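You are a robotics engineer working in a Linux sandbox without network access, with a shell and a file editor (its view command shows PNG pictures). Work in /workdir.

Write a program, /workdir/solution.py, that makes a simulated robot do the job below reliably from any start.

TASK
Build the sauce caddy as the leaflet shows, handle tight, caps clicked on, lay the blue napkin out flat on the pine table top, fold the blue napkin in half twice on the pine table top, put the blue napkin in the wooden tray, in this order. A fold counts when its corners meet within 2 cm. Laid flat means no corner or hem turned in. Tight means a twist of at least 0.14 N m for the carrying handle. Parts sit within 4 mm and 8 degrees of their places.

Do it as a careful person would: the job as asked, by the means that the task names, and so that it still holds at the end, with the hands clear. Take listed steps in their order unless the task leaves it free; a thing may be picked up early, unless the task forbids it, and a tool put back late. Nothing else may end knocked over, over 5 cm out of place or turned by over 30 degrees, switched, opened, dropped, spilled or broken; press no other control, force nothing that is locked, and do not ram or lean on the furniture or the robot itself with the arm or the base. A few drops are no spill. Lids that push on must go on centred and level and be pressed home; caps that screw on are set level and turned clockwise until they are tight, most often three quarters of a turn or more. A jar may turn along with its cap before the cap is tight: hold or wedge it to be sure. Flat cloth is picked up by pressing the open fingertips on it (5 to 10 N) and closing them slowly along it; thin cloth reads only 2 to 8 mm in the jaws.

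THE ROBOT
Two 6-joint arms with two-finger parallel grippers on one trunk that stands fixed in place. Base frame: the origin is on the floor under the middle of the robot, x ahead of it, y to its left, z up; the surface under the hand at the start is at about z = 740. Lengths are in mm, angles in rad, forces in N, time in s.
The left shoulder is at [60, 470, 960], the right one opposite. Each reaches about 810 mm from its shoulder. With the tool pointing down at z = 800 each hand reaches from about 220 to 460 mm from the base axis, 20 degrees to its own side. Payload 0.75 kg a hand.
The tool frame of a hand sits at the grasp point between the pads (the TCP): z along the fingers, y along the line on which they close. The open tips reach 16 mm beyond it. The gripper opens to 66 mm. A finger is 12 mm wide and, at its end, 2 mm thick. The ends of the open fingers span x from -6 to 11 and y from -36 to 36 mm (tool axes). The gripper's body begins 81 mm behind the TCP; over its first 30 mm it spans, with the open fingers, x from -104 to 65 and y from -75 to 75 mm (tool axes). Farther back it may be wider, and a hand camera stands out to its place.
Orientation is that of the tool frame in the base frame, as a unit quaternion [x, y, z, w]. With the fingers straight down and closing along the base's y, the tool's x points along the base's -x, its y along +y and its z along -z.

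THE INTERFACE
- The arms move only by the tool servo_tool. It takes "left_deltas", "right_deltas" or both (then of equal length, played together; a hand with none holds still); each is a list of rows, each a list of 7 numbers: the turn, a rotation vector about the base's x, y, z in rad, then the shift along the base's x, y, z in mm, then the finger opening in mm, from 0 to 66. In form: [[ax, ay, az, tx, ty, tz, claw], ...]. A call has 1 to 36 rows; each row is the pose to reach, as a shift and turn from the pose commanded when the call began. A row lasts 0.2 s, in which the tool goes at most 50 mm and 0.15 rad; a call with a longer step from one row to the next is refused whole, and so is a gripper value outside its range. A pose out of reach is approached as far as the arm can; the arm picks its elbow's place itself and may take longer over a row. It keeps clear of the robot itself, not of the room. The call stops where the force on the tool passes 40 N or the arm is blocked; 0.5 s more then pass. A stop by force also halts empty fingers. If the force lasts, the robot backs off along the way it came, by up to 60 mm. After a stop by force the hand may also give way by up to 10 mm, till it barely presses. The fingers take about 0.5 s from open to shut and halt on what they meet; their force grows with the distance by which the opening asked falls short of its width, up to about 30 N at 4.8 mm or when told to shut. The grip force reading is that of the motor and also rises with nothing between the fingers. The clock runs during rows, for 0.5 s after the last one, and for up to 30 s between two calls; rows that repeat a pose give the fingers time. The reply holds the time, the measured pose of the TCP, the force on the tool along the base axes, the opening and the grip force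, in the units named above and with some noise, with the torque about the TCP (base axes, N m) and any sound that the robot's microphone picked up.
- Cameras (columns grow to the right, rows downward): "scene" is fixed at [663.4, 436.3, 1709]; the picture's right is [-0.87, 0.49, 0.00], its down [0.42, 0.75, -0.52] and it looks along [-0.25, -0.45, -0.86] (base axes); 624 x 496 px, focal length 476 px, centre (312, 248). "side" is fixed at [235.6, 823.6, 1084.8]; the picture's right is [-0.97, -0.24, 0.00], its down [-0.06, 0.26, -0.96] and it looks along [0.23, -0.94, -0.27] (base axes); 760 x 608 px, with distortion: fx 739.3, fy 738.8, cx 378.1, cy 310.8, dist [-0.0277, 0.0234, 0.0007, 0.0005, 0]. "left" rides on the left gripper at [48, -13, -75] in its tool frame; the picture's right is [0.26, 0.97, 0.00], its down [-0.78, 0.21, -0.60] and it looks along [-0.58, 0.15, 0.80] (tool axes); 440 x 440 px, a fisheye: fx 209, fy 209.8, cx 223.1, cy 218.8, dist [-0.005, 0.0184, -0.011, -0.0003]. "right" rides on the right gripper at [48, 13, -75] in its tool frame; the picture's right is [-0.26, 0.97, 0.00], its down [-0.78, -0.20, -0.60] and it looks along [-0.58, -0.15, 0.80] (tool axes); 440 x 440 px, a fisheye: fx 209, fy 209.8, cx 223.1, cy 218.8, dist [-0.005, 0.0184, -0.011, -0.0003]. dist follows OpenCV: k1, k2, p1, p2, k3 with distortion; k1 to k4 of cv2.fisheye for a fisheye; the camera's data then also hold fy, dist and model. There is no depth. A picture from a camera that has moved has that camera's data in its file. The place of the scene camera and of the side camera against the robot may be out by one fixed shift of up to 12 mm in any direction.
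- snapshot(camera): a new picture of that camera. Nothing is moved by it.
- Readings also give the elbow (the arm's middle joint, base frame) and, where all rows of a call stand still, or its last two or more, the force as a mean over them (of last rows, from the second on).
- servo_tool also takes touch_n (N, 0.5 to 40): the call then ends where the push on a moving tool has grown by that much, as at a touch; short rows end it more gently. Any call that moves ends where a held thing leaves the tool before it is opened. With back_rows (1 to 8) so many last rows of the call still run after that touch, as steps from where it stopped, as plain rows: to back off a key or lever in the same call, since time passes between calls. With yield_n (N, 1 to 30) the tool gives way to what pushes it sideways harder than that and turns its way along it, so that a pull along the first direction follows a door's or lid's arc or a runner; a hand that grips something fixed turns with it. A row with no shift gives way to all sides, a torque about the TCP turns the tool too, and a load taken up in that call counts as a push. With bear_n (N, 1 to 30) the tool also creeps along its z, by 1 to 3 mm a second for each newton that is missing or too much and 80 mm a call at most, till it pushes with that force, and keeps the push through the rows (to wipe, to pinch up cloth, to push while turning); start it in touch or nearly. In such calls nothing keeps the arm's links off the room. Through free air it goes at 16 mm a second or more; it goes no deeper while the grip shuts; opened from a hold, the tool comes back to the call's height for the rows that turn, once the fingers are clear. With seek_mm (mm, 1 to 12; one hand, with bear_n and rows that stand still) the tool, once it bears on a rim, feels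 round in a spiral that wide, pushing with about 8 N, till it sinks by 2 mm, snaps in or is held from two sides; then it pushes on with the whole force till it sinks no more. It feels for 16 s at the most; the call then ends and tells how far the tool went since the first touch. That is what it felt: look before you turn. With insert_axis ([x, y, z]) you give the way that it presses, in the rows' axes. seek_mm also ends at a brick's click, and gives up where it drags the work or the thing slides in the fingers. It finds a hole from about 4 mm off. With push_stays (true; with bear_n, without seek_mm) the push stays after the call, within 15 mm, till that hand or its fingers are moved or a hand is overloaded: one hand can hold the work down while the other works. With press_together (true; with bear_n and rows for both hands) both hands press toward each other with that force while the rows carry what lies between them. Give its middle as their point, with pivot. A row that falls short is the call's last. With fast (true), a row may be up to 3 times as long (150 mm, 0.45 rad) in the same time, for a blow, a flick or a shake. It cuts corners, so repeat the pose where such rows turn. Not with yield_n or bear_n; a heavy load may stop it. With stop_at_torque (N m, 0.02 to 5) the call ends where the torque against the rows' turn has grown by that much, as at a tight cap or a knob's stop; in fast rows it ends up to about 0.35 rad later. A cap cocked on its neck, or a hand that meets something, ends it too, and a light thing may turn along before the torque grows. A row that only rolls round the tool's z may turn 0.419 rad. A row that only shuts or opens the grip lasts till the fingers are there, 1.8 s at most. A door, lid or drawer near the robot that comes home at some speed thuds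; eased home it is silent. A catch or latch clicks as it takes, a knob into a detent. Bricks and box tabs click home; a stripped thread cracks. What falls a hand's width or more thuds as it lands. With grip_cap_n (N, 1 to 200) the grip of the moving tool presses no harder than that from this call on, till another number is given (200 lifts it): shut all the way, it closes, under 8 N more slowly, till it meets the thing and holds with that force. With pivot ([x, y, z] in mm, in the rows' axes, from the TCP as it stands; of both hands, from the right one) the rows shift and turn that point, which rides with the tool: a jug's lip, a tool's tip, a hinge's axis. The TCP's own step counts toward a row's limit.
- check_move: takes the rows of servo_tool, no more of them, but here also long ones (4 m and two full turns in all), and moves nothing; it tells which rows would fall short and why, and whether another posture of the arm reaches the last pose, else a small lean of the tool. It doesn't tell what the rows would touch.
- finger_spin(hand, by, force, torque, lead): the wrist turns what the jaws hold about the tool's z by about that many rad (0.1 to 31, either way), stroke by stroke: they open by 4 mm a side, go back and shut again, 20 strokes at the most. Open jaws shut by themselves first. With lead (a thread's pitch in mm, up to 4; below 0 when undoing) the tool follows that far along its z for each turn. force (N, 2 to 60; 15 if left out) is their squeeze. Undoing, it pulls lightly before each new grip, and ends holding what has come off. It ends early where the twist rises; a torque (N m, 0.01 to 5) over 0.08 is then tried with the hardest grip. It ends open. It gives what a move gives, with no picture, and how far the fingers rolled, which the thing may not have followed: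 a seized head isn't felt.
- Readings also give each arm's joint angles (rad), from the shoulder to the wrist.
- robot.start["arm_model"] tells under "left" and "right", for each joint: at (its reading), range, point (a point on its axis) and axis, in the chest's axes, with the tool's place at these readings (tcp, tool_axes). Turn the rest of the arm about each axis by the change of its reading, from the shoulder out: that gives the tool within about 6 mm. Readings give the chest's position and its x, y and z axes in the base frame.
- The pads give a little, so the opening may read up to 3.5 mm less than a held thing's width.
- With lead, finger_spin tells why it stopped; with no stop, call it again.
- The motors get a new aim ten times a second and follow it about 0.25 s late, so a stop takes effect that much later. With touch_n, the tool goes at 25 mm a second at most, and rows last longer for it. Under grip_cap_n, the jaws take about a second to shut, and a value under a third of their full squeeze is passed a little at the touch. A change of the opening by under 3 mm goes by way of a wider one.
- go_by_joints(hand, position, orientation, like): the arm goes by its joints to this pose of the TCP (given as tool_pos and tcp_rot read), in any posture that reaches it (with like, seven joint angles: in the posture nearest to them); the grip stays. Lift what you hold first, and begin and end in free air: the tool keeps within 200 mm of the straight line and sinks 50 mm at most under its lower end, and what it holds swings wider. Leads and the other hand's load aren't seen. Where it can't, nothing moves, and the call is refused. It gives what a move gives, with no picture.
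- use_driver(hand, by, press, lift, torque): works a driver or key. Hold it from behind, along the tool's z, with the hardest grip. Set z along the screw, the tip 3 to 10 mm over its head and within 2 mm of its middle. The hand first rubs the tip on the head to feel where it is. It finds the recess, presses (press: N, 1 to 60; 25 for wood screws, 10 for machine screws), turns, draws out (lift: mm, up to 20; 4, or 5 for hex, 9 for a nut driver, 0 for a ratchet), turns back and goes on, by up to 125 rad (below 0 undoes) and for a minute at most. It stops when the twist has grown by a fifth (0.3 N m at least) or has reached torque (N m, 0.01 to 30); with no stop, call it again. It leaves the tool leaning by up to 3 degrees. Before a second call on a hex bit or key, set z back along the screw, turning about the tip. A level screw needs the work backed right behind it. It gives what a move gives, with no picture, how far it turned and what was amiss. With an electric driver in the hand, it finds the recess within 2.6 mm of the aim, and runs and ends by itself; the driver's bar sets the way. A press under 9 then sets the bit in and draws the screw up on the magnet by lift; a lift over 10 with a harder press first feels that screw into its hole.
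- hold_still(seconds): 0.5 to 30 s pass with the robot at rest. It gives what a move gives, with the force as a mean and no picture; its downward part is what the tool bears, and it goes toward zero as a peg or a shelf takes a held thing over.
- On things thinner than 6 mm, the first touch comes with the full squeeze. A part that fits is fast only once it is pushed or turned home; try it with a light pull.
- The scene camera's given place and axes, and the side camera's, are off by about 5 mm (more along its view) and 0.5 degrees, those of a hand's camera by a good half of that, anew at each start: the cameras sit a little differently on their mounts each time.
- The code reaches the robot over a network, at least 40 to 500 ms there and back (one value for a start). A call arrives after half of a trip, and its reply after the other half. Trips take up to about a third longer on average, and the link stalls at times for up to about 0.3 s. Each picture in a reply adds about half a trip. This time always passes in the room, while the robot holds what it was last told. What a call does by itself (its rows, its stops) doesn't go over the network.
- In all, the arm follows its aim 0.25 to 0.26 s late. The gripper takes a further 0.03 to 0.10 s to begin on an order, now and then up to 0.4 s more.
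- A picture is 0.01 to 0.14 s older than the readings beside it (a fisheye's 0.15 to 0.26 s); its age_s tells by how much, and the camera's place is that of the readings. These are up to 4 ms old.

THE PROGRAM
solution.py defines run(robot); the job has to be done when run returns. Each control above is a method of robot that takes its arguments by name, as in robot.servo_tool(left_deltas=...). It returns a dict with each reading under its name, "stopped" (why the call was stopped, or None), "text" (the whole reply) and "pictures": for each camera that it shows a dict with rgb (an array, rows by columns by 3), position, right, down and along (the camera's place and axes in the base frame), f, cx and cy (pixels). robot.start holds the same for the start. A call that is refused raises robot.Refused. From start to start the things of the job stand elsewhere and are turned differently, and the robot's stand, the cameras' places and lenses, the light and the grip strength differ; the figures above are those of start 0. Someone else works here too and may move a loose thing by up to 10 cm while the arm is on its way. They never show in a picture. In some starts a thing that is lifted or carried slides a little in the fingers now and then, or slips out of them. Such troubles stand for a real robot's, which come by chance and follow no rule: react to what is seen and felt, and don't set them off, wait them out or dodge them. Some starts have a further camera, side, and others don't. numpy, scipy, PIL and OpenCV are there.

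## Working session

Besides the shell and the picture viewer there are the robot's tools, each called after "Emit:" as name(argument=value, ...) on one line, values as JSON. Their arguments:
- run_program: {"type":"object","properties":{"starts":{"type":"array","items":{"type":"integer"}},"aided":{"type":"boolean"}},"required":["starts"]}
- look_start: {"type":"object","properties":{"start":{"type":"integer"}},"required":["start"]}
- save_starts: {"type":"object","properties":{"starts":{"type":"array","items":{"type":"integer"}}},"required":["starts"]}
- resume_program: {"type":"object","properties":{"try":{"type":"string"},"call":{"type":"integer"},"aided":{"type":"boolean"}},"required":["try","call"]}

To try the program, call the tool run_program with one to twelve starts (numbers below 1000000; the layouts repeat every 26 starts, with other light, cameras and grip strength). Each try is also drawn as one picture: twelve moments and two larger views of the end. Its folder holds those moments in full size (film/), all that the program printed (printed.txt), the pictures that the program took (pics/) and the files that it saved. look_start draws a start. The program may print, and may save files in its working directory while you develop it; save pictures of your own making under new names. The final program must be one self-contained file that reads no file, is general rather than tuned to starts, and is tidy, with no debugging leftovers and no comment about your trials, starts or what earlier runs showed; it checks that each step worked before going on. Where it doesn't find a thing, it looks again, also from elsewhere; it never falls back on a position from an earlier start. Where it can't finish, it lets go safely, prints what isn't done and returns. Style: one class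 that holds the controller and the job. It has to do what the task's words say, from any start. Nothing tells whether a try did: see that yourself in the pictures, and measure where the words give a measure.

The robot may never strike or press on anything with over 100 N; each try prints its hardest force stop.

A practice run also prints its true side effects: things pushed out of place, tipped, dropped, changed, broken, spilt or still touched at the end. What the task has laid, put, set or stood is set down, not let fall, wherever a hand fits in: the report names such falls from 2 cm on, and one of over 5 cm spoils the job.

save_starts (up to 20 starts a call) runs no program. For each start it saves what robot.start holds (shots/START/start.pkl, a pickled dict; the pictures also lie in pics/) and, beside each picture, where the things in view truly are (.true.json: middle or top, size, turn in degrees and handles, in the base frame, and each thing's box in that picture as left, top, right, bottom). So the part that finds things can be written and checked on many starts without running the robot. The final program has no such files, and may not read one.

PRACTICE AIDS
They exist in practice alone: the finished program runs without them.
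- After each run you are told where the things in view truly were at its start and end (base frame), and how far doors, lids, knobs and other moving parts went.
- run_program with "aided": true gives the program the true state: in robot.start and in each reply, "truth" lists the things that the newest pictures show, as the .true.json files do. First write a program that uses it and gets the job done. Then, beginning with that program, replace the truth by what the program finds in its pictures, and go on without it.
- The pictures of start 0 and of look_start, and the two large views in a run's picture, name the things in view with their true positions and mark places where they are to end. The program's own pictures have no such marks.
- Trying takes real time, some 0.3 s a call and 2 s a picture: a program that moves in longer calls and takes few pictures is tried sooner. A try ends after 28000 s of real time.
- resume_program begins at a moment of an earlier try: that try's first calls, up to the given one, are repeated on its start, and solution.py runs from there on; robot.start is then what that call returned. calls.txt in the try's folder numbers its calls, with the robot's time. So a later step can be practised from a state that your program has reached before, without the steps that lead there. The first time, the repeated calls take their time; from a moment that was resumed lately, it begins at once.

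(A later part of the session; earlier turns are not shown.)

```bash
cat /workdir/src/80_caddy*.py
```

```text
    # ------------------------------------------------------------ handling parts

    def seat(self, thing):
        """Where the part belongs, on its base as that stands now."""
        return compose((thing.base.pos, thing.base.rot), (thing.offset, np.eye(3)))

    def carried(self, hand):
        load = self.arms[hand].load
        if load is None:
            return []
        return [load] + [thing for thing in self.things.values() if thing.fitted and load.kind == 'caddy']

    def follow_up(self):
        """Moves what the hands hold along with them, and fitted parts along with their bases."""
        for hand, arm in self.arms.items():
            if arm.load is not None:
                arm.load.pos, arm.load.rot = compose(self.tool(hand), arm.hold)
        for thing in self.things.values():
            if thing.fitted:
                thing.pos, thing.rot = self.seat(thing)

    def find_plate(self, views):
        """Turns the caddy's frame so that the brass plate lies toward its -y."""
        caddy = self.things['caddy']
        sides = [caddy.rot @ rot_z(k * np.pi / 2) for k in range(4)]

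        def evidence(view):
            view = self.isolate(view, caddy)
            brass, weight = np.transpose([brassiness(view, caddy.pos, rot) for rot in sides])
            return (np.clip(brass, 0, .25) - .09) * weight

        total, unseen = sum(map(evidence, views), np.zeros(4)), [0, 1, 2, 3]
        while unseen and not (total.max() > .15 and np.sort(total)[2] < .01):
            side = max(unseen, key=total.__getitem__)
            unseen.remove(side)
            places = [sides[side] @ (x, -y, z) + caddy.pos
                      for x in (-80, 0, 80) for y, z in ((170, 150), (200, 190), (230, 250))]
            for view in self.look_at(sides[side] @ (0, -68, 14) + caddy.pos, places):
                total += 3 * evidence(view)
        caddy.rot = sides[total.argmax()]

    def pick(self, hand, thing, tilt):
        """Takes a part up from the table; tells whether it is in the hand."""
        arm, width = self.arms[hand], grasp_of(thing)[2]
        self.park(OTHER[hand])
        cost, heading = self.best_grasp(hand, thing, (thing.pos, thing.rot), tilt, min(OPEN, width + 22))
        planned = thing.pos

        def grasp():
            return grasp_on(thing, (thing.pos, thing.rot), heading, tilt)

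        arm.gap = OPEN
        self.travel(hand, raised(grasp(), HOVER))
        for height in (20, 0):
            if not self.recheck([self.look(hand)], thing):
                thing.pos = None
            if thing.pos is None or norm(thing.pos - planned) > 12:
                self.move(hand, self.overhead(hand, self.tool(hand), TABLE + 200))
                return False
            arm.gap = min(OPEN, width + 22)
            self.settle(hand, raised(grasp(), height), 1.5 + height / 8)
        self.grip(hand, 0.)
        if abs(self.gap(hand) + 2 - width) > 6:
            self.let_go(hand)
            return False
        pos, rot = compose(invert(self.tool(hand)), (thing.pos, thing.rot))
        middle = pos + rot[:, 2] * grasp_of(thing)[0]
        arm.load, arm.hold = thing, (pos - middle * (0, 1, 0), rot)
        self.move(hand, raised(self.tool(hand), HOVER), speed=.5, rest=2)
        return self.check_hold(hand, self.look(hand))

    def check_hold(self, hand, view):
        """Measures how the part lies in the fingers; tells whether it is still there."""
        arm = self.arms[hand]
        thing, tool = arm.load, (view.hand.pos, view.hand.rot)
        if self.gap(hand) < grasp_of(thing)[2] / 2:
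            self.let_go(hand, OPEN)
            thing.pos = None
            return False
        fits = []
        for bonus, sigma, reaches in ((.08, [.007, .01, 0, .5, .2, .5], (5, 3, 2, 2)),
                                      (0, [.02, .05, 0, 1.5, .2, 2], (14, 9, 5, 3, 2, 2))):
            thing.pos, thing.rot = compose(tool, arm.hold)
            pads = (thing.pos + thing.rot[:, 2] * grasp_of(thing)[0], tool[1])
            fits.append((self.measure([view], thing, sigma, pads, reaches) + bonus, thing.pos, thing.rot))
        arm.hold = compose(invert(tool), max(fits, key=lambda fit: fit[0])[1:])
        self.follow_up()
        return True

    def let_go(self, hand, play=14):
        """Opens the fingers till they are free, and lifts the hand off."""
        self.arms[hand].load = None
        for _ in range(3):
            self.grip(hand, min(OPEN, self.gap(hand) + play))
            if self.reading[hand + '_gripper_force'] < 2:
                break
        clear = self.overhead(hand, self.tool(hand), self.tool(hand)[0][2] + HOVER)
        if self.move(hand, clear, speed=.4, rest=2)['stopped']:
            self.move(hand, clear, speed=.4, rest=2)

    def holding_at(self, hand, pos, rot):
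        """The tool's pose, near to this rotation, at which its load stands upright at pos."""
        offset, within = self.arms[hand].hold
        axis = rot @ within[:, 2]
        rot = turn(unit(np.cross(axis, UP)) * np.arccos(np.clip(axis[2], -1, 1))) @ rot
        return pos - rot @ offset, rot

    def held_tilt(self, hand):
        axis = self.arms[hand].hold[1][:, 2]
        return np.arctan2(-axis[0], -axis[2])

    def bring(self, hand, pose, height):
        """Carries the load to above a pose; gives the tool's rotation for setting it down."""
        thing, tilt = self.arms[hand].load, self.held_tilt(hand)
        _, heading = self.best_grasp(hand, thing, pose, tilt, self.gap(hand) + 12, self.mates(thing, pose))
        rot = grasp_on(thing, pose, heading, tilt)[1]
        self.travel(hand, self.holding_at(hand, pose[0] + UP * height, rot), speed=.8)
        return rot

    def press(self, hand, force, rows, **options):
        return self.stay([hand], rows, bear_n=force, insert_axis=[0, 0, -1], **options)

    def lower(self, hand, pos):
        """Lowers the load to a place, or until it bears on something; gives the height that is left."""
        thing = self.arms[hand].load
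        for _ in range(3):
            before = thing.pos[2]
            self.move(hand, self.holding_at(hand, pos, self.tool(hand)[1]), speed=.15, rest=1, touch_n=9)
            if thing.pos[2] < pos[2] + 1.5 or thing.pos[2] > before - 2:
                break
        return thing.pos[2] - pos[2]

    def set_down(self, hand, pos):
        """Stands the load on the table; a cap may be set on its rim, and then rights itself."""
        arm, thing, tilt = self.arms[hand], self.arms[hand].load, self.held_tilt(hand)
        if thing.kind == 'cap' and thing.fall:
            spare, pads = tilt - np.clip(tilt, *CAP_TILTS), np.array(grasp_of(thing)[1])
            arm.hold = compose((pads - rot_y(-spare) @ pads, rot_y(-spare)), arm.hold)
            pos = pos + UP * 9 * np.sin(min(abs(spare) * 1.5, 1.5))
        rot = self.bring(hand, (pos, np.eye(3)), 30)
        if self.check_hold(hand, self.look(hand)):
            self.settle(hand, self.holding_at(hand, pos + UP * 10, rot), 2.)
            self.lower(hand, pos)
            self.let_go(hand, 50 if thing.fall else 22)
            thing.pos, thing.rot, thing.fall = None if thing.fall else pos, np.eye(3), 0.

    def offer_up(self, hand, thing, height):
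        """Brings the held part to just above its seat, by sight; tells whether it is still held."""
        caddy = self.things['caddy']
        for _ in range(4):
            planned = self.seat(thing)
            rot = self.bring(hand, planned, height + 25)
            for extra, tolerance in ((7, 2.5), (0, 1.1)):
                view = self.look(hand)
                if not self.check_hold(hand, view):
                    return False
                if not self.recheck([view], caddy) and extra:
                    self.locate(caddy)
                    if norm(self.seat(thing)[0] - planned[0]) < 10:
                        self.bring(hand, planned, height + 25)
                if norm(self.seat(thing)[0] - planned[0]) >= 10:
                    break
                target = self.seat(thing)[0] + UP * (height + extra)
                self.settle(hand, self.holding_at(hand, target, rot), tolerance, 6)
            else:
                return True
        raise RuntimeError('the caddy does not stay in its place')

    def engage(self, hand, thing, rim, home):
        """Slips the held part past the rim of its seat, down to home; tells whether it went in."""
        for attempt in range(4):
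            if not self.offer_up(hand, thing, rim + 5):
                return False
            target = self.seat(thing)[0] + UP * home
            if self.lower(hand, target) > .6 * (rim - home) and attempt:
                self.press(hand, 4, 8, seek_mm=5)
            if thing.pos[2] - target[2] < .6 * (rim - home):
                return True
        raise RuntimeError(f'the {thing.name} does not go onto its seat')

    def roll(self, hand, centre, angle, **options):
        """Turns the upright hand about the vertical through a point."""
        pos, rot = self.tool(hand)
        return self.move(hand, *[(at_height(centre, pos[2]), pointing(bearing(-rot[:, 0]) + part))
                                 for part in np.linspace(0, angle, 5)[1:]], **options)

    def screw_on(self, hand, handle):
        """Turns the handle home stroke by stroke, bearing down so that the caddy can't turn along."""
        if not self.engage(hand, handle, 12, 3):
            return False
        for _ in range(10):
            self.press(hand, 14, 6)
            stroke = np.clip(SIDE[hand] * self.joints(hand)[5] + 2.3, .1, 4.8)
            tight = False
            if self.roll(hand, self.tool(hand)[0], -stroke, bear_n=14, stop_at_torque=.24)['stopped']:
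                for _ in range(3):
                    self.send({hand: [(np.zeros(3), rot_z(-.04 * min(row, 4))) for row in range(1, 7)]},
                              bear_n=16)
                    tight = self.reading[hand + '_moment'][2] > .26
                    if tight:
                        break
            self.press(hand, 1, 6)
            self.arms[hand].load, handle.fitted = None, True
            self.grip(hand, 50.)
            if tight:
                return True
            self.recheck([self.look(hand)], self.things['caddy'])
            self.roll(hand, handle.pos, 2.5 - SIDE[hand] * self.joints(hand)[5])
            heading = bearing(-self.tool(hand)[1][:, 0])
            self.settle(hand, grasp_on(handle, (handle.pos, np.eye(3)), heading, 0))
            self.grip(hand, 0.)
            if self.gap(hand) < 20:
                self.let_go(hand)
                return False
        raise RuntimeError('the handle does not come tight')

    def put_in_well(self, hand, thing):
        return self.engage(hand, thing, BOX['caddy'][2] - WELL_FLOOR, 0)

    def click_on(self, hand, cap):
        """Presses the cap onto its bottle until it is heard to snap."""
        snaps = self.snaps
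        for _ in range(3):
            if not self.engage(hand, cap, 11, 2):
                return False
            for force in (18, 25, 30):
                if self.snaps == snaps:
                    self.press(hand, force, 8)
            self.press(hand, 1, 8)
            if self.snaps > snaps:
                return True
        raise RuntimeError(f'the {cap.name} does not click on')

    def seated(self, hand, thing):
        """Lets go of a part, and tells whether it is then seen on its seat; a cap was heard to be."""
        thing.fitted = True
        self.let_go(hand, max(play for play in (10, 16, 24) if play == 10 or self.clearance(
            hand, self.line(hand, [raised(self.tool(hand), HOVER)]), self.gap(hand) + play, [thing, thing.base]).min() > 4))
        view = self.look(hand)
        self.recheck([view], self.things['caddy'])
        return thing.kind == 'cap' or (
            self.measure([view], thing, [.01, .01, 0, 1, 1, 1], reaches=(4, 3, 2)) > .25
            and norm(thing.pos - self.seat(thing)[0]) < 4)

    def route(self, thing):
        """The hand and tilt to take a part with, and where to stand it for the other hand, if need be."""
        here = {hand: self.grasp_costs(hand, thing, (thing.pos, thing.rot), 22) for hand in HANDS}
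        there = {hand: self.grasp_costs(hand, thing, self.seat(thing), 10) for hand in HANDS}
        if thing.kind == 'handle':
            there = {hand: np.where(TILTS == 0, cost, np.inf) for hand, cost in there.items()}
        options = [((here[hand] + there[hand]).min(), hand, TILTS[(here[hand] + there[hand]).argmin()], None)
                   for hand in HANDS]
        last = min(HANDS, key=lambda hand: there[hand].min())
        for first in HANDS:
            if min(option[0] for option in options) > here[first].min() + there[last].min() + 2:
                spots = self.free_spots(thing)
                far = np.maximum(norm(spots - SHOULDER[last]), norm(spots - SHOULDER[first]) - 110)
                for spot in spots[np.argsort(far.clip(520) + norm(spots - thing.pos) / 20)[:20]]:
                    pose = (spot, np.eye(3))
                    onward = self.grasp_costs(last, thing, pose, 22, [TILTS[there[last].argmin()]])[0]
                    cost = here[first] + self.grasp_costs(first, thing, pose, 22) + onward + there[last].min()
                    brink = ramp(spot[0] - self.things['table'].pos[0] + BOX['table'][0], 110, 40)
                    options.append((cost.min() + 1 + brink, first, TILTS[cost.argmin()], spot))
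        return self.cheapest(options, thing)

    def way_up(self, thing):
        """The hand and tilt to take a fallen part with, and where to stand it up."""
        tilts = np.outer((1, -1), thing.fall - np.arange(-.6, 1.01, .1)).ravel()
        standing = tilts.clip(*CAP_TILTS) if thing.kind == 'cap' else tilts
        options, spots = [], self.free_spots(thing)
        for hand in HANDS:
            here = (self.grasp_costs(hand, thing, (thing.pos, thing.rot), 22, tilts)
                    + 8 * ramp(abs(tilts - standing), .6, 1.4))
            best = np.argsort(here)[:6]
            for spot in spots[np.argsort(abs(norm(spots - SHOULDER[hand]) - 500)
                                         + norm(spots - thing.pos) / 4 + abs(spots[:, 0] - 450) / 2)[:24:2]]:
                cost = here[best] + self.grasp_costs(hand, thing, (spot, np.eye(3)), 22, standing[best])
                options.append((cost.min(), hand, tilts[best[cost.argmin()]], spot))
        return self.cheapest(options, thing)

    @staticmethod
    def cheapest(options, thing):
        cost, *plan = min(options, key=lambda option: option[0])
        if not np.isfinite(cost):
            raise RuntimeError(f'no hand can get at the {thing.name}')
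        return plan

    def room_for(self, thing, places):
        others = [other for other in self.things.values() if other is not thing and not other.fitted]
        return np.minimum(room_among(others, places), KDTree(self.heap[:, :2]).query(places[..., :2])[0])

    def free_spots(self, thing):
        """Places on the table with room all round."""
        spots = grid(self.things['table'].pos, BOX['table'][0] - 65, BOX['table'][1], 25)
        return spots[self.room_for(thing, spots) > 50]

    def fit(self, thing, join):
        """Gets a part onto its seat, trying again until it is seen to sit there."""
        for _ in range(10):
            if thing.pos is None:
                self.locate(thing)
            hand, tilt, spot = self.way_up(thing) if thing.fall else self.route(thing)
            if not self.pick(hand, thing, tilt):
                continue
            if spot is not None:
                self.set_down(hand, spot)
            elif join(hand, thing) and self.seated(hand, thing):
                return
            else:
                thing.fitted, thing.pos = False, None
        raise RuntimeError(f'the {thing.name} would not go on')

    def nearer(self, hand):
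        """Where to draw the load along the table first, as the stretched arm can't raise much."""
        thing = self.arms[hand].load
        ways = np.linspace(thing.pos, grid(at_height(thing.pos, TABLE), 210, 210, 15), 12)
        room = self.room_for(thing, ways)
        ends = ways[-1][room.min(0) >= np.minimum(room[0] - 1, 100)]
        return ends[(norm((ends - SHOULDER[hand])[:, :2]).clip(420) + norm(ends - thing.pos) / 10).argmin()]

    def make_room(self):
        """Carries the empty caddy by its handle to where it is out of the napkin's way."""
        caddy, handle, table = (self.things[name] for name in ('caddy', 'handle', 'table'))
        hand, arm = 'left', self.arms['left']
        for _ in range(3):
            spots = grid(table.pos, *BOX['table'][:2], 10)
            cost = norm((spots - (380, self.bench[1] + 480, TABLE)) * (.5, 1, 0))
            pos = spots[(cost + 3 * np.maximum(135 - self.room_for(caddy, spots), 0)).argmin()]
            if caddy.pos[1] > pos[1] - 70:
                return
            heading = bearing(caddy.pos + pos - 2 * SHOULDER[hand])
            self.park(OTHER[hand])
            arm.gap = 55.
            self.travel(hand, raised(grasp_on(handle, (handle.pos, np.eye(3)), heading, 0), HOVER))
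            self.recheck([self.look(hand)], caddy)
            for height in (40, 0):
                self.settle(hand, raised(grasp_on(handle, (handle.pos, np.eye(3)), heading, 0), height), 2.)
            self.grip(hand, 0.)
            if self.gap(hand) > 20:
                arm.load, arm.hold = caddy, compose(invert(self.tool(hand)), (caddy.pos, caddy.rot))
                self.move(hand, self.holding_at(hand, self.nearer(hand) + UP * 6, pointing(heading)), speed=.3)
                self.move(hand, self.holding_at(hand, at_height(caddy.pos, TABLE + 35), pointing(heading)), speed=.3)
                self.travel(hand, self.holding_at(hand, pos + UP * 35, pointing(heading)), speed=.5)
                self.settle(hand, self.holding_at(hand, pos + UP * 10, pointing(heading)), 3.)
                self.lower(hand, pos)
            self.let_go(hand, 20)
            caddy.pos, caddy.rot = at_height(caddy.pos, TABLE), rot_z(bearing(caddy.rot[:, 0]))
            if not self.recheck([self.look(hand)], caddy):
                self.locate(caddy)

    def build_caddy(self):
        """Fits the parts in the leaflet's three steps; one that gives trouble is tried again later."""
        for kinds, join in ((['handle'], self.screw_on), (['salt', 'bottle'], self.put_in_well),
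                            (['cap'], self.click_on)):
            parts = [thing for thing in self.things.values() if thing.kind in kinds]
            for _ in range(2):
                parts = [part for part in parts if part.fitted or not self.attempt(self.fit, part, join)]
            if parts:
                raise RuntimeError('not fitted: ' + ', '.join(part.name for part in parts))
            if 'handle' in kinds:
                self.attempt(self.make_room)
```

View /workdir/runs/098_start79/film.png

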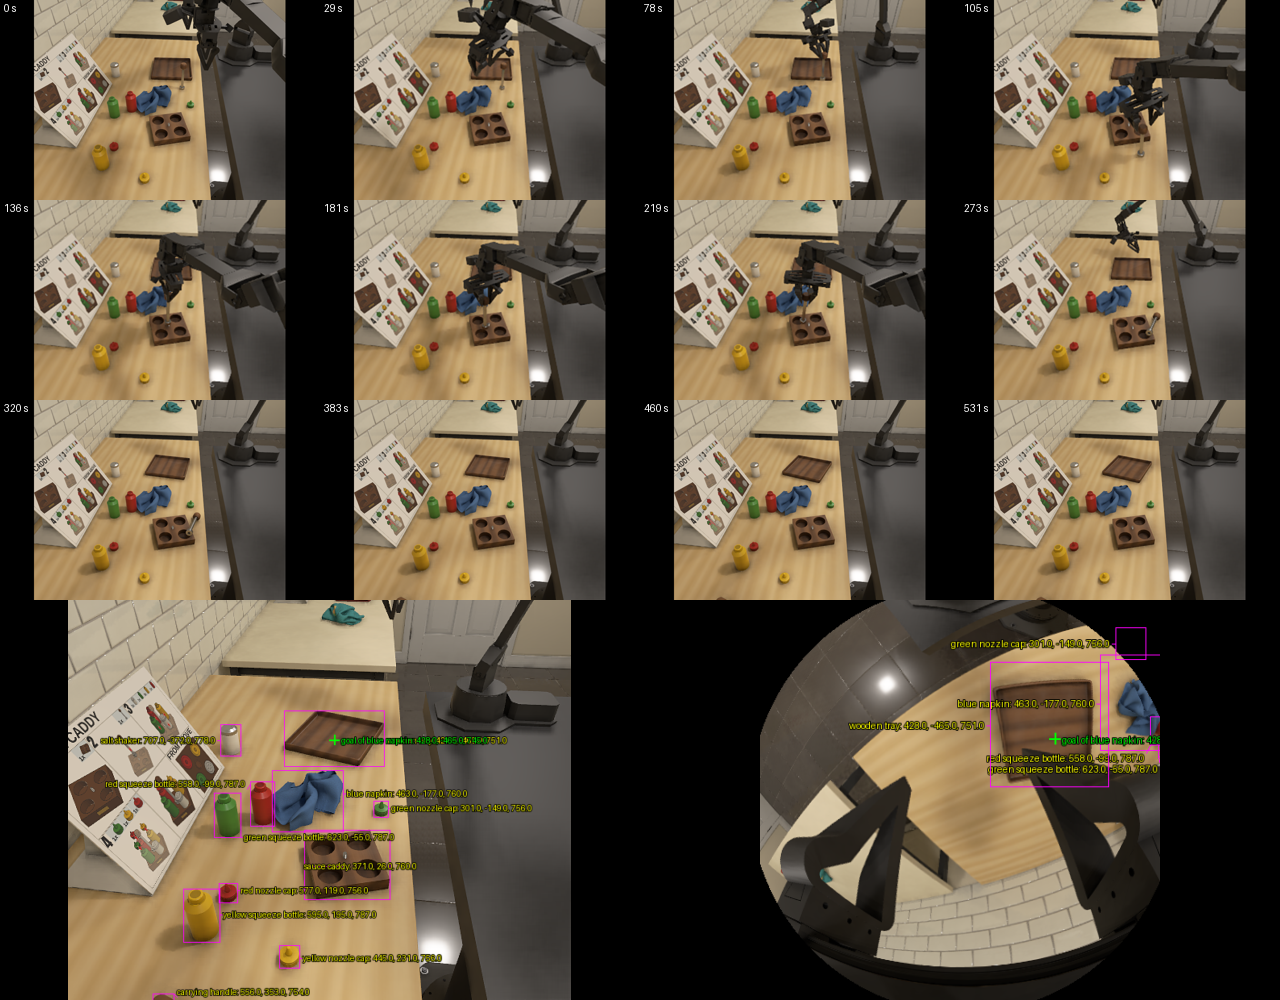

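```bash
cd /workdir/runs; grep -n "salt" 098_start98/log.txt | head -3; awk '/fit \(salt/{f=1} f' 098_start98/log.txt | cut -c1-200 | head -70; echo; grep -h "seek_mm" 09[0-8]_start*/log.txt | grep "press" | cut -c1-150; grep -c "> fit" 09[0-8]_start*/log.txt | awk -F: '{s+=$2} END{print s}'; for s in 83 89 103; do grep -B3 -A3 "passed its limit\|blocked" 098_start$s/log.txt | cut -c1-170; echo; done
```

```text
65:117 t299 > fit (salt,put_in_well)
66:117 t299 > route (salt)
68:117 t299 > pick (right,salt,0.60)
117 t299 > fit (salt,put_in_well)
117 t299 > route (salt)
117 t299 = route (right,0.60,[306.9, 150.0, 740.0]) gaps 48.9 40.0
117 t299 > pick (right,salt,0.60)
120 t308   measure salt [ 691. -209.  740.] d [ 9.8  3.8 -0. ] axis [0. 0.] share 0.22 
120 t308   measure salt [ 720.2 -254.4  740. ] d [12.9 -3.2  0. ] axis [0. 0.] share 0.92 
121 t310 = pick False gaps 48.9 66.1
121 t310 > route (salt)
121 t310 = route (right,0.70,[306.9, 150.0, 740.0]) gaps 48.9 66.1
121 t310 > pick (right,salt,0.70)
123 t314   measure salt [ 719.2 -254.   740. ] d [-1.   0.4  0. ] axis [0. 0.] share 0.94 
124 t316   settle 1 [-0.1 -0.7 -0.5] [ 0.1 -0.1 -0.2]
125 t316   measure salt [ 718.3 -253.7  740. ] d [-0.9  0.3  0. ] axis [0. 0.] share 0.68 
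126 t318   settle 1 [-0.4  0.1 -0.6] [0.1 0.4 0.2]
129 t322   measure salt [ 713.8 -255.6  782.5] d [-0.2 -0.3  1.1] axis [1.4 0.9] share 0.87 
129 t322 = pick True gaps 48.9 44.0
129 t322 > set_down (right,[306.9, 150.0, 740.0])
130 t325   < servo_tool {} STOP ['stopped in row 9 (right hand): the held thing left the tool']
134 t335 > locate (salt)
137 t342 > look_at ([749.9, 72.0, 740.0],arr)
139 t348 = look_at (left) gaps 66.3 65.9
139 t348 > examine ((left),salt,130)
139 t348   measure salt [635.   66.5 762.5] d [-0.3  0.3 -0. ] axis [ 46.2 -33.9] share 0.32 
139 t348   measure salt [695.9  21.9 762.5] d [-0.8  0.6  0. ] axis [-46.2  33.9] share 0.31 
139 t348 = examine 0.22 gaps 66.3 65.9
166 t392 > look_at ([700.4, -207.0, 740.0],arr)
169 t399 = look_at (right) gaps 39.8 65.9
169 t399 > examine ((right),salt,130)
169 t399   measure salt [ 708.7 -228.9  762.5] d [ 0.4  0.1 -0. ] axis [-16.8  54.8] share 0.86 
169 t399   measure salt [ 686.6 -157.9  762.5] d [ 0.  -1.7 -0. ] axis [ 17.6 -54.5] share 0.83 
169 t399 = examine 0.89 gaps 39.8 65.9
169 t399 > look_at ([695.8, -186.6, 762.5],arr)
171 t402 = look_at (right) gaps 39.8 65.9
171 t402 > examine ((right,right),salt,60)
171 t402   measure salt [ 708.1 -229.2  762.5] d [0.  0.1 0. ] axis [-17.   54.7] share 0.95 
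171 t402   measure salt [ 686.2 -158.9  762.5] d [ 0.7 -2.2 -0. ] axis [ 17.  -54.7] share 0.84 
171 t402 = examine 0.93 gaps 39.8 65.9
171 t402 > way_up (salt)
171 t402 > free_hands ()
171 t402 > give_up_hold ()
172 t409 > fit (green bottle,put_in_well)
172 t409 > route (green bottle)
172 t409 = route (left,0.15,None) gaps 39.8 65.9
172 t409 > pick (left,green bottle,0.15)
174 t411   measure green bottle [321.5 563.6 740. ] d [0.6 0.2 0. ] axis [-0.  0.] share 0.79 
175 t413   settle 1 [0.8 1.3 1.4] [ 0.5 -0.1 -0.4]
176 t413   measure green bottle [320.9 563.4 740. ] d [-0.7 -0.3  0. ] axis [-0.  0.] share 0.83 
177 t415   settle 1 [-0.8 -0.6  0.5] [-0.2 -0.1  0.1]
180 t419   measure green bottle [318.8 562.9 792.5] d [ 0.3  0.  -0.5] axis [0.4 0.4] share 0.92 
180 t419 = pick True gaps 23.2 65.9
182 t426   measure green bottle [433.5 696.8 801.6] d [-0.4  0.2  0.8] axis [0.2 0.5] share 0.91 
182 t426   measure caddy [453.3 650.5 740. ] d [1.1 0.7 0. ] axis [0. 0.] share 0.83 
183 t428   settle 1 [-0.4 -0.7 -0.3] [-0.3 -0.2  0.1]
184 t428   measure green bottle [434.2 696.1 779.9] d [ 0.  -0.   0.5] axis [-0.2  0.5] share 0.91 
184 t428   measure caddy [453.3 650.1 740. ] d [-0.  -0.4  0. ] axis [0. 0.] share 0.71 
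186 t432   settle 2 [ 0.9  0.4 -0.7] [0.1 0.1 0.1]
186 t432 > lower (left,[433.8, 697.1, 748.0])
187 t434 = lower 1.34 gaps 23.2 65.9
187 t434 > seated (left,green bottle)
190 t438   measure caddy [453.4 650.2 740. ] d [0.1 0.2 0. ] axis [0. 0.] share 0.89 
190 t438   measure green bottle [434.4 697.  748.7] d [ 0.4 -0.4  0.7] axis [ 0.1 -0. ] share 0.86 
190 t438 = seated True gaps 47.0 65.9
190 t438 > fit (yellow bottle,put_in_well)
190 t438 > route (yellow bottle)
190 t438 = route (left,0.15,None) gaps 47.0 65.9
190 t438 > pick (left,yellow bottle,0.15)
192 t444   measure yellow bottle [335.  268.5 740. ] d [ 1.7 -1.1  0. ] axis [-0.  0.] share 0.91 
193 t446   settle 1 [-1.3 -0.2 -0.7] [-0.   0.1  0.1]
194 t446   measure yellow bottle [334. 269. 740.] d [-0.9  0.5  0. ] axis [0. 0.] share 0.81 
195 t448   settle 1 [0.1 0.4 0.1] [-0.2  0.2 -0.1]

238 t501   press (4, 8) {'seek_mm': 5} moved [ 2.3  0.3 -6.9] F [0.2, 0.4, 7.1] gap 30.3 load-seat [ 2.8 -0.5  1.9]
278 t582   press (4, 8) {'seek_mm': 5} moved [ 0.6 -4.3 -7.9] F [-1.4, 1.0, 0.4] gap 30.1 load-seat [ 0.9 -4.3  1.6]
80 t153   press (4, 8) {'seek_mm': 5} moved [-11.6  -6.3  -0.7] F [-1.2, 1.8, 0.8] gap 28.9 load-seat [-8.9 -7.6 12.7]
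87 t181   press (4, 8) {'seek_mm': 5} moved [ 14.4  11.4 -13.1] F [2.5, -3.6, 6.0] gap 28.8 load-seat [14.6  8.9  2.4]
280
391 t835   settle 1 [ 0.4  0.4 -0.9] [0.1 0.3 0.2]
392 t836   settle 1 [-0.4 -1.4  1.6] [-0.   0.1 -0.2]
395 t841 LANDED {'left': [1.6, -0.5, -1.7], 'right': [1.0, -0.1, -2.6]}
396 t842   < servo_tool {'bear_n': 8} STOP ['stopped in row 4 (left hand): the force on the tool passed its limit at 40 N (the readings are from after the stop)']
397 t849 SHUT {'left': [11.2, -10.5, -1.5], 'right': [11.0, 7.9, -2.6]}
398 t851 = pinch True gaps 2.3 1.4
398 t851 NIP [(0.006, 30.0, True), (0.006, 30.0, True)]

458 t970   settle 1 [-0.5 -0.6 -0.5] [ 0.2  0.1 -0.1]
459 t972   settle 1 [ 1.4 -0.1  2.6] [ 0.1 -0.  -0.2]
462 t977 LANDED {'left': [0.5, -0.9, -1.3], 'right': [1.9, 0.9, 0.9]}
463 t978   < servo_tool {'bear_n': 8} STOP ['stopped in row 5 (left hand): the force on the tool passed its limit at 40 N (the readings are from after the stop)']
464 t981 SHUT {'left': [13.7, -9.6, -0.9], 'right': [20.4, 14.4, 0.7]}
465 t982 = pinch False gaps 2.1 0.3
465 t982 NIP [(0.006, 30.0, True), (0.006, 30.0, False)]
```

View /workdir/runs/098_start98/film.png

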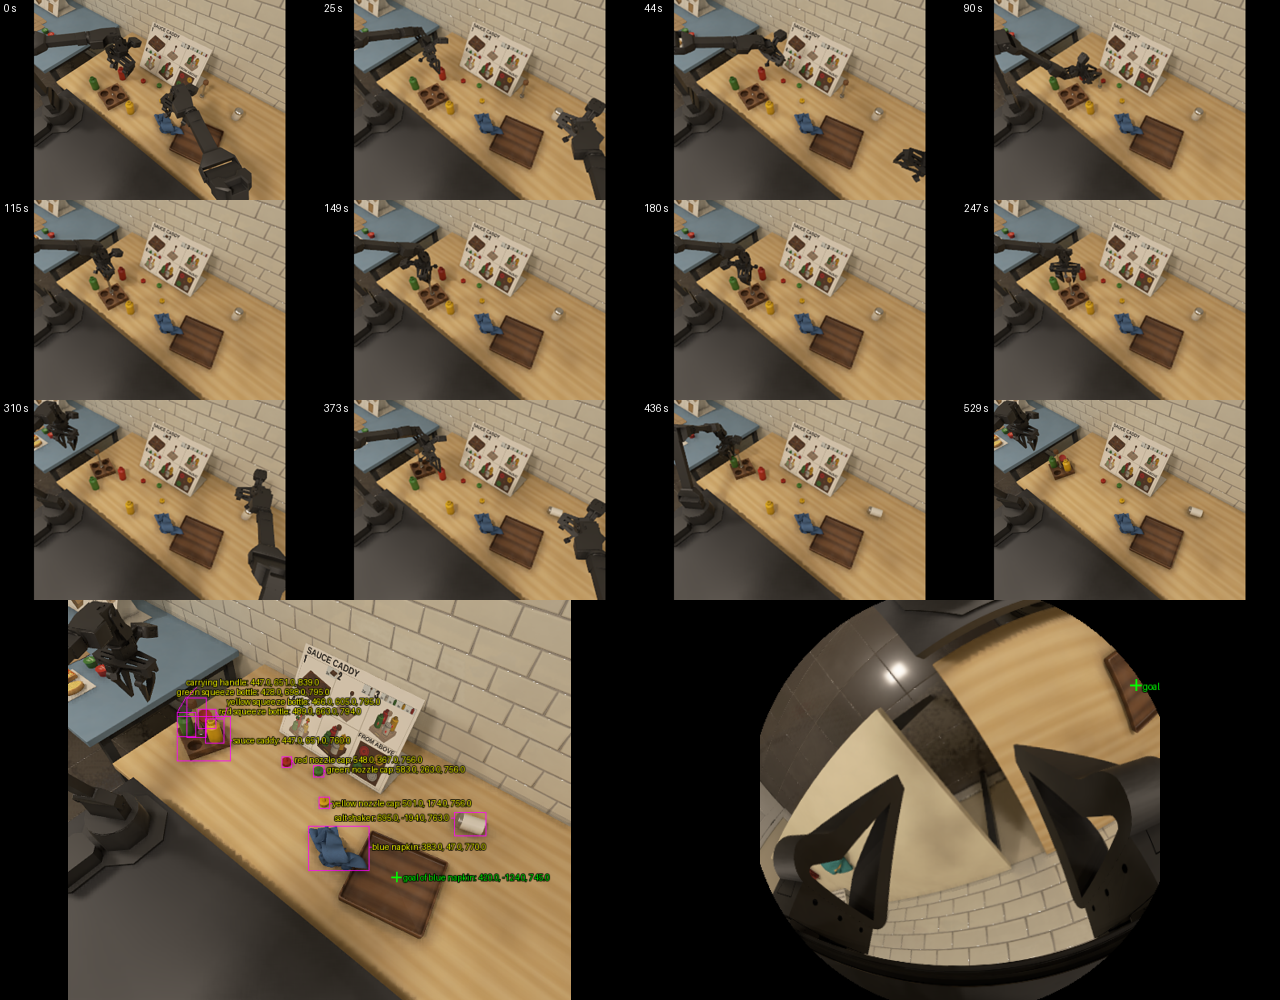

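```bash
cat /workdir/src/60_seeing*.py
```

```text
    # ------------------------------------------------------------ seeing

    @staticmethod
    def camera_pose(picture):
        left, _, right = np.linalg.svd(np.transpose([picture[k] for k in ('right', 'down', 'along')]))
        return np.array(picture['position'], float), left @ right

    def look(self, name):
        """Takes a picture; the view's pose follows the calibration."""
        picture = self.call('snapshot', camera=name)['pictures'][name]
        camera, rgb = self.cameras[name], np.asarray(picture['rgb'])
        if camera.pine is None:
            camera.pine = pine_colour(rgb)
        view = Record(
            name=name, fisheye=picture.get('model') == 'fisheye',
            focal=np.array([picture['f'], picture.get('fy', picture['f'])]),
            centre=np.array([picture['cx'], picture['cy']]),
            dist=np.array(picture.get('dist', [0] * 5), float),
            smooth=cv2.GaussianBlur(rgb, (0, 0), .7), maps=colour_maps(rgb, camera.pine),
            free=np.full(rgb.shape[:2], 255, np.uint8))
        if name in HANDS:
            joints = inverse(name, *compose(self.camera_pose(picture), invert(camera.mount)),
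                             self.joints(name)[3])
            flex = unknown([.001] * 3 + [.3] * 3)
            view.unknowns = [camera.error, self.arms[name].error, flex]
            view.hand = Record(unknowns=view.unknowns[1:], gap=self.gap(name),
                               pose=lambda: displaced(self.tool(name, joints), flex.value))
            view.pose = lambda: displaced(compose(view.hand.pose(), camera.mount), camera.error.value)
        else:
            view.unknowns = [camera.error]
            view.pose = lambda: displaced(camera.mount, camera.error.value)
        self.refresh(view)
        return view

    def refresh(self, view):
        """Brings a view's pose up to date; masks the hand's own fingers and the leaflet's print."""
        view.pos, view.rot = view.pose()
        view.free[:] = 0 if view.name in HANDS else 255
        if view.name in HANDS:
            pos, rot = view.hand.pos, view.hand.rot = view.hand.pose()
            cv2.circle(view.free, view.centre.astype(int).tolist(), int(1.08 * view.focal[0]), 255, -1)
            view.free[int(view.centre[1] + .65 * view.focal[1]):] = 0
            for piece in finger_pieces(view.hand.gap):
                blank_out(view.free, project(view, piece @ rot.T + pos), 2)
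        view.open = np.minimum(view.free, 255 - view.maps['dark'])
        view.real = view.open.copy()
        leaflet = self.things['leaflet']
        if leaflet.pos is not None:
            slope = np.array([LEAFLET_LEAN, 0, LEAFLET_HEIGHT])
            face = np.array([[slope * t + (0, y * (LEAFLET_HALF + 5), 0) for y in np.linspace(-1, 1, 7)]
                             for t in np.linspace(0, 1, 5)]) @ leaflet.rot.T + leaflet.pos
            for i, k in product(range(4), range(6)):
                patch = face[i:i + 2, k:k + 2].reshape(4, 3)
                if ((patch - view.pos) @ view.rot[:, 2]).min() > 0:
                    blank_out(view.real, project(view, patch), 1)

    def add_thing(self, name, kind, colour, base=None, offset=()):
        self.things[name] = Record(name=name, kind=kind, colour=colour, pos=None, rot=np.eye(3),
                                   base=self.things.get(base), offset=np.array(offset, float),
                                   fitted=False, fall=0.)

    def scan(self, views, thing, near=None, radius=0.):
        """Searches for a standing thing, near a place or all over the table; gives score and pose."""
        coarse = {'table': 30, 'leaflet': 16, 'tray': 12, 'caddy': 10}.get(thing.kind, 6)
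        yaws = {'leaflet': np.arange(-.35, .36, .07), 'tray': np.arange(8) * np.pi / 16,
                'caddy': np.arange(8) * np.pi / 16}.get(thing.kind, [0.])
        if near is not None:
            places = grid(at_height(near, TABLE), radius, radius, coarse)
        elif thing.kind == 'table':
            places = grid((570, 0, TABLE), 150, 390, coarse)
        elif thing.kind == 'leaflet':
            places = grid(self.things['table'].pos + (80, 0, 0), 112, 496, coarse)
        else:
            places = grid(self.things['table'].pos, *BOX['table'][:2], coarse)
        if thing.kind not in ('table', 'leaflet') and self.things['leaflet'].pos is not None:
            local = (places - self.things['leaflet'].pos) @ self.things['leaflet'].rot
            places = places[(local[:, 0] < 0) | (abs(local[:, 1]) > LEAFLET_HALF)]
        _, pos, yaw = search(views, thing, places, yaws)
        score, pos, yaw = search(views, thing, grid(pos, coarse, coarse, coarse / 4),
                                 yaw + np.linspace(-.09, .09, 7) if len(yaws) > 1 else yaws)
        return score, (pos, rot_z(yaw))

    def find_all(self, views):
        for thing in self.things.values():
            thing.score, pose = self.scan(views, thing)
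            thing.pos, thing.rot = pose if thing.score > .25 or thing.kind == 'table' else (None, pose[1])
            if thing.kind == 'leaflet':
                for view in views:
                    self.refresh(view)

    def calibrate(self, views, sightings, noise):
        """Fits the arms, the cameras and the things' places to what has been seen."""
        blocks = {id(block): block for view in views for block in view.unknowns}
        places = [loosen(thing, on_table(thing))
                  for thing in self.things.values() if thing.pos is not None]
        adjust(sightings, [*blocks.values(), *places], noise)
        for view in views:
            self.refresh(view)

    def spot(self, views, radius):
        """Rough sightings of the things' middles, for as long as the cameras are far off."""
        sightings = []
        for view, thing in product(views, self.things.values()):
            if thing.pos is not None and thing.kind not in ('table', 'leaflet'):
                score, (pos, _) = self.scan([view], thing, thing.pos, radius)
                middle = UP * template(thing)[0][0, 2]
                if score > .5:
                    sightings.append(Record(view=view, thing=thing, points=np.array([middle] * 2),
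                                            pixels=project(view, pos + middle), across=np.eye(2)))
        return sightings

    @staticmethod
    def edges(view, thing, reach):
        eye = (view.pos - thing.pos) @ thing.rot
        return [trace(view, thing, edge, reach) for edge in outlines(thing, eye) if len(edge[0])]

    @staticmethod
    def finger_edges(view, reach):
        sightings = []
        for side, (outward, tip, root) in product((-1, 1), FINGER_EDGES):
            points = (np.linspace(tip, root, 24) + (0, view.hand.gap / 2, 0)) * (1, side, 1)
            tangents = np.tile(unit(points[1] - points[0]), (len(points), 1))
            normals = np.tile((0., side * outward, 0.), (len(points), 1))
            sightings.append(trace(view, view.hand, (points, tangents, normals, 'finger'), reach))
        return sightings

    def list_things(self):
        self.add_thing('table', 'table', 'pine')
        self.add_thing('leaflet', 'leaflet', 'white')
        self.add_thing('tray', 'tray', 'brown')
        self.add_thing('caddy', 'caddy', 'brown')
        self.add_thing('handle', 'handle', 'brown', 'caddy', UP * BOX['caddy'][2])
        wells = {colour: (x * WELL_OFFSET, y * WELL_OFFSET, WELL_FLOOR) for colour, (x, y) in WELL_OF.items()}
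        self.add_thing('salt', 'salt', 'white', 'caddy', wells['white'])
        for colour in SAUCES:
            self.add_thing(colour + ' bottle', 'bottle', colour, 'caddy', wells[colour])
            self.add_thing(colour + ' cap', 'cap', colour, colour + ' bottle', UP * CAP_SEAT)

    def survey(self):
        """Looks the table over, finds the things and calibrates both arms against them."""
        self.list_things()
        self.follow({hand: self.swing(hand, self.rest_pose(hand)) for hand in HANDS})
        fixed = self.overview()
        views = fixed + self.sweep()
        self.work_out(fixed, views)
        self.find_heap(views)
        self.find_plate(views)
        self.bench = self.choose_bench()

    def overview(self):
        """The fixed cameras' views, with the arms out of the way."""
        for hand in HANDS:
            self.park(hand)
        return [self.look(name) for name in self.cameras if name not in HANDS]

    def sweep(self):
        """Views from the empty hands, from all round the table."""
        views = []
        for index in range(len(SURVEY)):
            tracks = {}
            for hand in self.empty_hands():
                mirror = np.array([1, SIDE[hand], 1, 1, SIDE[hand], SIDE[hand]])
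                station = SURVEY[index if hand == 'left' else index - len(SURVEY) // 2]
                pos, spot, heading = np.split(mirror * station, [3, 5])
                tracks[hand] = self.swing(hand, (pos, aimed(at_height(spot, TABLE) - pos, heading[0])))
                self.arms[hand].gap = OPEN if index % 3 != 1 else 40.
            self.follow(tracks, rest=2)
            views += [self.look(hand) for hand in tracks]
        return views

    def locate(self, thing):
        """Searches the whole table for a thing that is not where it was."""
        views, rot = self.overview(), thing.rot if thing.kind in BOX else np.eye(3)
        for again in (True, False):
            thing.pos, thing.fall = None, 0.
            score, (thing.pos, turned) = self.scan([self.isolate(view, thing) for view in views], thing)
            thing.rot = least_turned(turned, rot)
            if score > .12:
                close = self.look_at(thing.pos, grid(thing.pos + UP * 290, 180, 180, 90))
                if thing.kind in BOX:
                    if self.recheck(close or views, thing):
                        return
                elif self.examine(close or views, thing, 130) > .25:
                    middle = hull_points(thing).mean(0)
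                    close += self.look_at(middle, middle + np.vstack([ring(120, 160, 12), ring(170, 230, 12)]))
                    if self.examine(close or views, thing, 60) > .35:
                        return
            if again:
                views = self.overview() + self.sweep()
        thing.pos = None
        raise RuntimeError(f'the {thing.name} is not to be found')

    def examine(self, views, thing, radius):
        """Finds out whether a part stands or has fallen over, and just where; gives how sure that is."""
        near, thing.pos = at_height(hull_points(thing).mean(0), TABLE), None
        masked, fits = [self.isolate(view, thing) for view in views], []
        for thing.fall, yaw in [(0., 0.), *product(FALLS[thing.kind], np.arange(20) * np.pi / 10)]:
            foot = near - rot_z(yaw)[:, 0] * np.sin(thing.fall) * PROFILE[thing.kind][-1][1] / 2
            score, place, _ = search(masked, thing, grid(foot, radius, radius, 5), [yaw])
            thing.pos, thing.rot = resting(thing, place, yaw)
            share = self.measure(views, thing, on_table(thing), reaches=(12, 7, 4, 2)) if score > 0 else 0
            fits.append((.7 * share + .3 * score + .05 * (not thing.fall), thing.pos, thing.rot, thing.fall))
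        sureness, thing.pos, thing.rot, thing.fall = max(fits, key=lambda fit: fit[0])
        if thing.fall:
            self.tell_head_from_foot(views, thing)
        return sureness

    def tell_head_from_foot(self, views, thing):
        """Turns a fallen part's pose end for end, if its edges fit better that way."""
        foot, axis, fits = thing.pos, thing.rot[:, 2], []
        for end, way in ((foot, axis), (foot + axis * PROFILE[thing.kind][-1][1], -axis)):
            thing.pos, thing.rot = resting(thing, at_height(end, TABLE), bearing(way))
            fits.append((self.measure(views, thing, on_table(thing)), thing.pos, thing.rot))
        _, thing.pos, thing.rot = max(fits, key=lambda fit: fit[0])

    def work_out(self, fixed, views):
        def fingers(reach):
            return [s for view in views[len(fixed):] for s in self.finger_edges(view, reach)]

        for reach in (22, 14, 8, 4):
            self.calibrate(views, fingers(reach), reach)
        for evidence, radius, noise in ((fixed, 96, 6.), (views, 36, 3.)):
            self.find_all(evidence)
            self.calibrate(views, self.spot(views, radius) + fingers(4), noise)
        for reaches in ((8, 6, 4), (5, 3, 2, 2)):
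            self.find_all(views)
            marks = [thing for thing in self.things.values()
                     if thing.pos is not None and thing.kind not in ('leaflet', 'salt', 'handle')]
            for reach in reaches:
                found = [s for view, thing in product(views, marks) for s in self.edges(view, thing, reach)]
                self.calibrate(views, found + fingers(reach), .4 * reach)
        self.find_all(views)
        for thing in self.things.values():
            if thing.pos is not None and thing.kind != 'leaflet':
                self.measure(views, thing, on_table(thing))

    def measure(self, views, thing, sigma, frame=None, reaches=(8, 5, 3, 2, 2)):
        """Fits a thing, with all that is fitted to it, to its edges; gives the share found in place."""
        change, parts = loosen(thing, sigma, frame), {thing.name: thing}
        for part in self.things.values():
            if part.fitted and part.base.name in parts:
                parts[part.name] = part
                part.unknowns = [change]
                part.pose = lambda part=part: compose(part.base.pose(), (part.offset, np.eye(3)))
                part.pos, part.rot = part.pose()
        sights = [(self.isolate(view, part), part) for view, part in product(views, parts.values())]
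        for reach in reaches:
            sightings = [s for view, part in sights for s in self.edges(view, part, reach)]
            adjust(sightings, [change], .5 * reach)
        found = sum((abs(misfit(s)) < 1.2).sum() for s in sightings)
        return found / (sum(s.expected for s in sightings) + 5)

    def isolate(self, view, thing):
        """A copy of the view in which things that hide this one, or look like it, are masked."""
        view = Record(**{**vars(view), 'free': view.free.copy()})
        for other in self.things.values():
            if other is thing or other.pos is None or other.kind in ('table', 'leaflet'):
                continue
            hull = hull_points(other)
            alike = other.colour == thing.colour and thing.kind != 'handle'
            hides = other.kind in PROFILE and (
                thing.pos is None or thing.kind not in PROFILE or other.pos[2] > thing.pos[2] + 60
                or (hull[:, 2].max() > thing.pos[2]
                    and norm((other.pos - view.pos)[:2]) < norm((thing.pos - view.pos)[:2])))
            if (alike or hides) and ((hull - view.pos) @ view.rot[:, 2]).min() > 0:
                blank_out(view.free, project(view, hull), 2)
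        view.open, view.real = np.minimum(view.open, view.free), np.minimum(view.real, view.free)
        return view

    def recheck(self, views, thing):
        """Measures a thing on the table anew, even if it was moved; tells whether it is seen."""
        pos, rot = thing.pos, thing.rot
        fits = [(.4, pos, rot), (self.measure(views, thing, on_table(thing)) + .1, thing.pos, thing.rot)]
        if fits[1][0] < .6 and not thing.fall:
            thing.pos = None
            score, (thing.pos, turned) = self.scan([self.isolate(view, thing) for view in views],
                                                   thing, pos, 130)
            thing.rot = least_turned(turned, rot)
            if score > .25:
                fits.append((self.measure(views, thing, on_table(thing)), thing.pos, thing.rot))
        share, thing.pos, thing.rot = max(fits, key=lambda fit: fit[0])
        self.follow_up()
        return share > .4

    def find_heap(self, views):
        """The space that the napkin fills, as points."""
        table = self.things['table']
        points = np.vstack([grid(table.pos + UP * z, *BOX['table'][:2], 10) for z in range(2, 70, 12)])
        blue, seen = np.zeros((2, len(points)))
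        for view in views:
            pixels = project(view, points)
            visible = sample(view.real, pixels)
            blue += visible * sample(view.maps['blue'], pixels)
            seen += visible
        self.heap = points[blue > .8 * seen + .3]
        self.napkin = self.heap.mean(0) if len(self.heap) else table.pos
```

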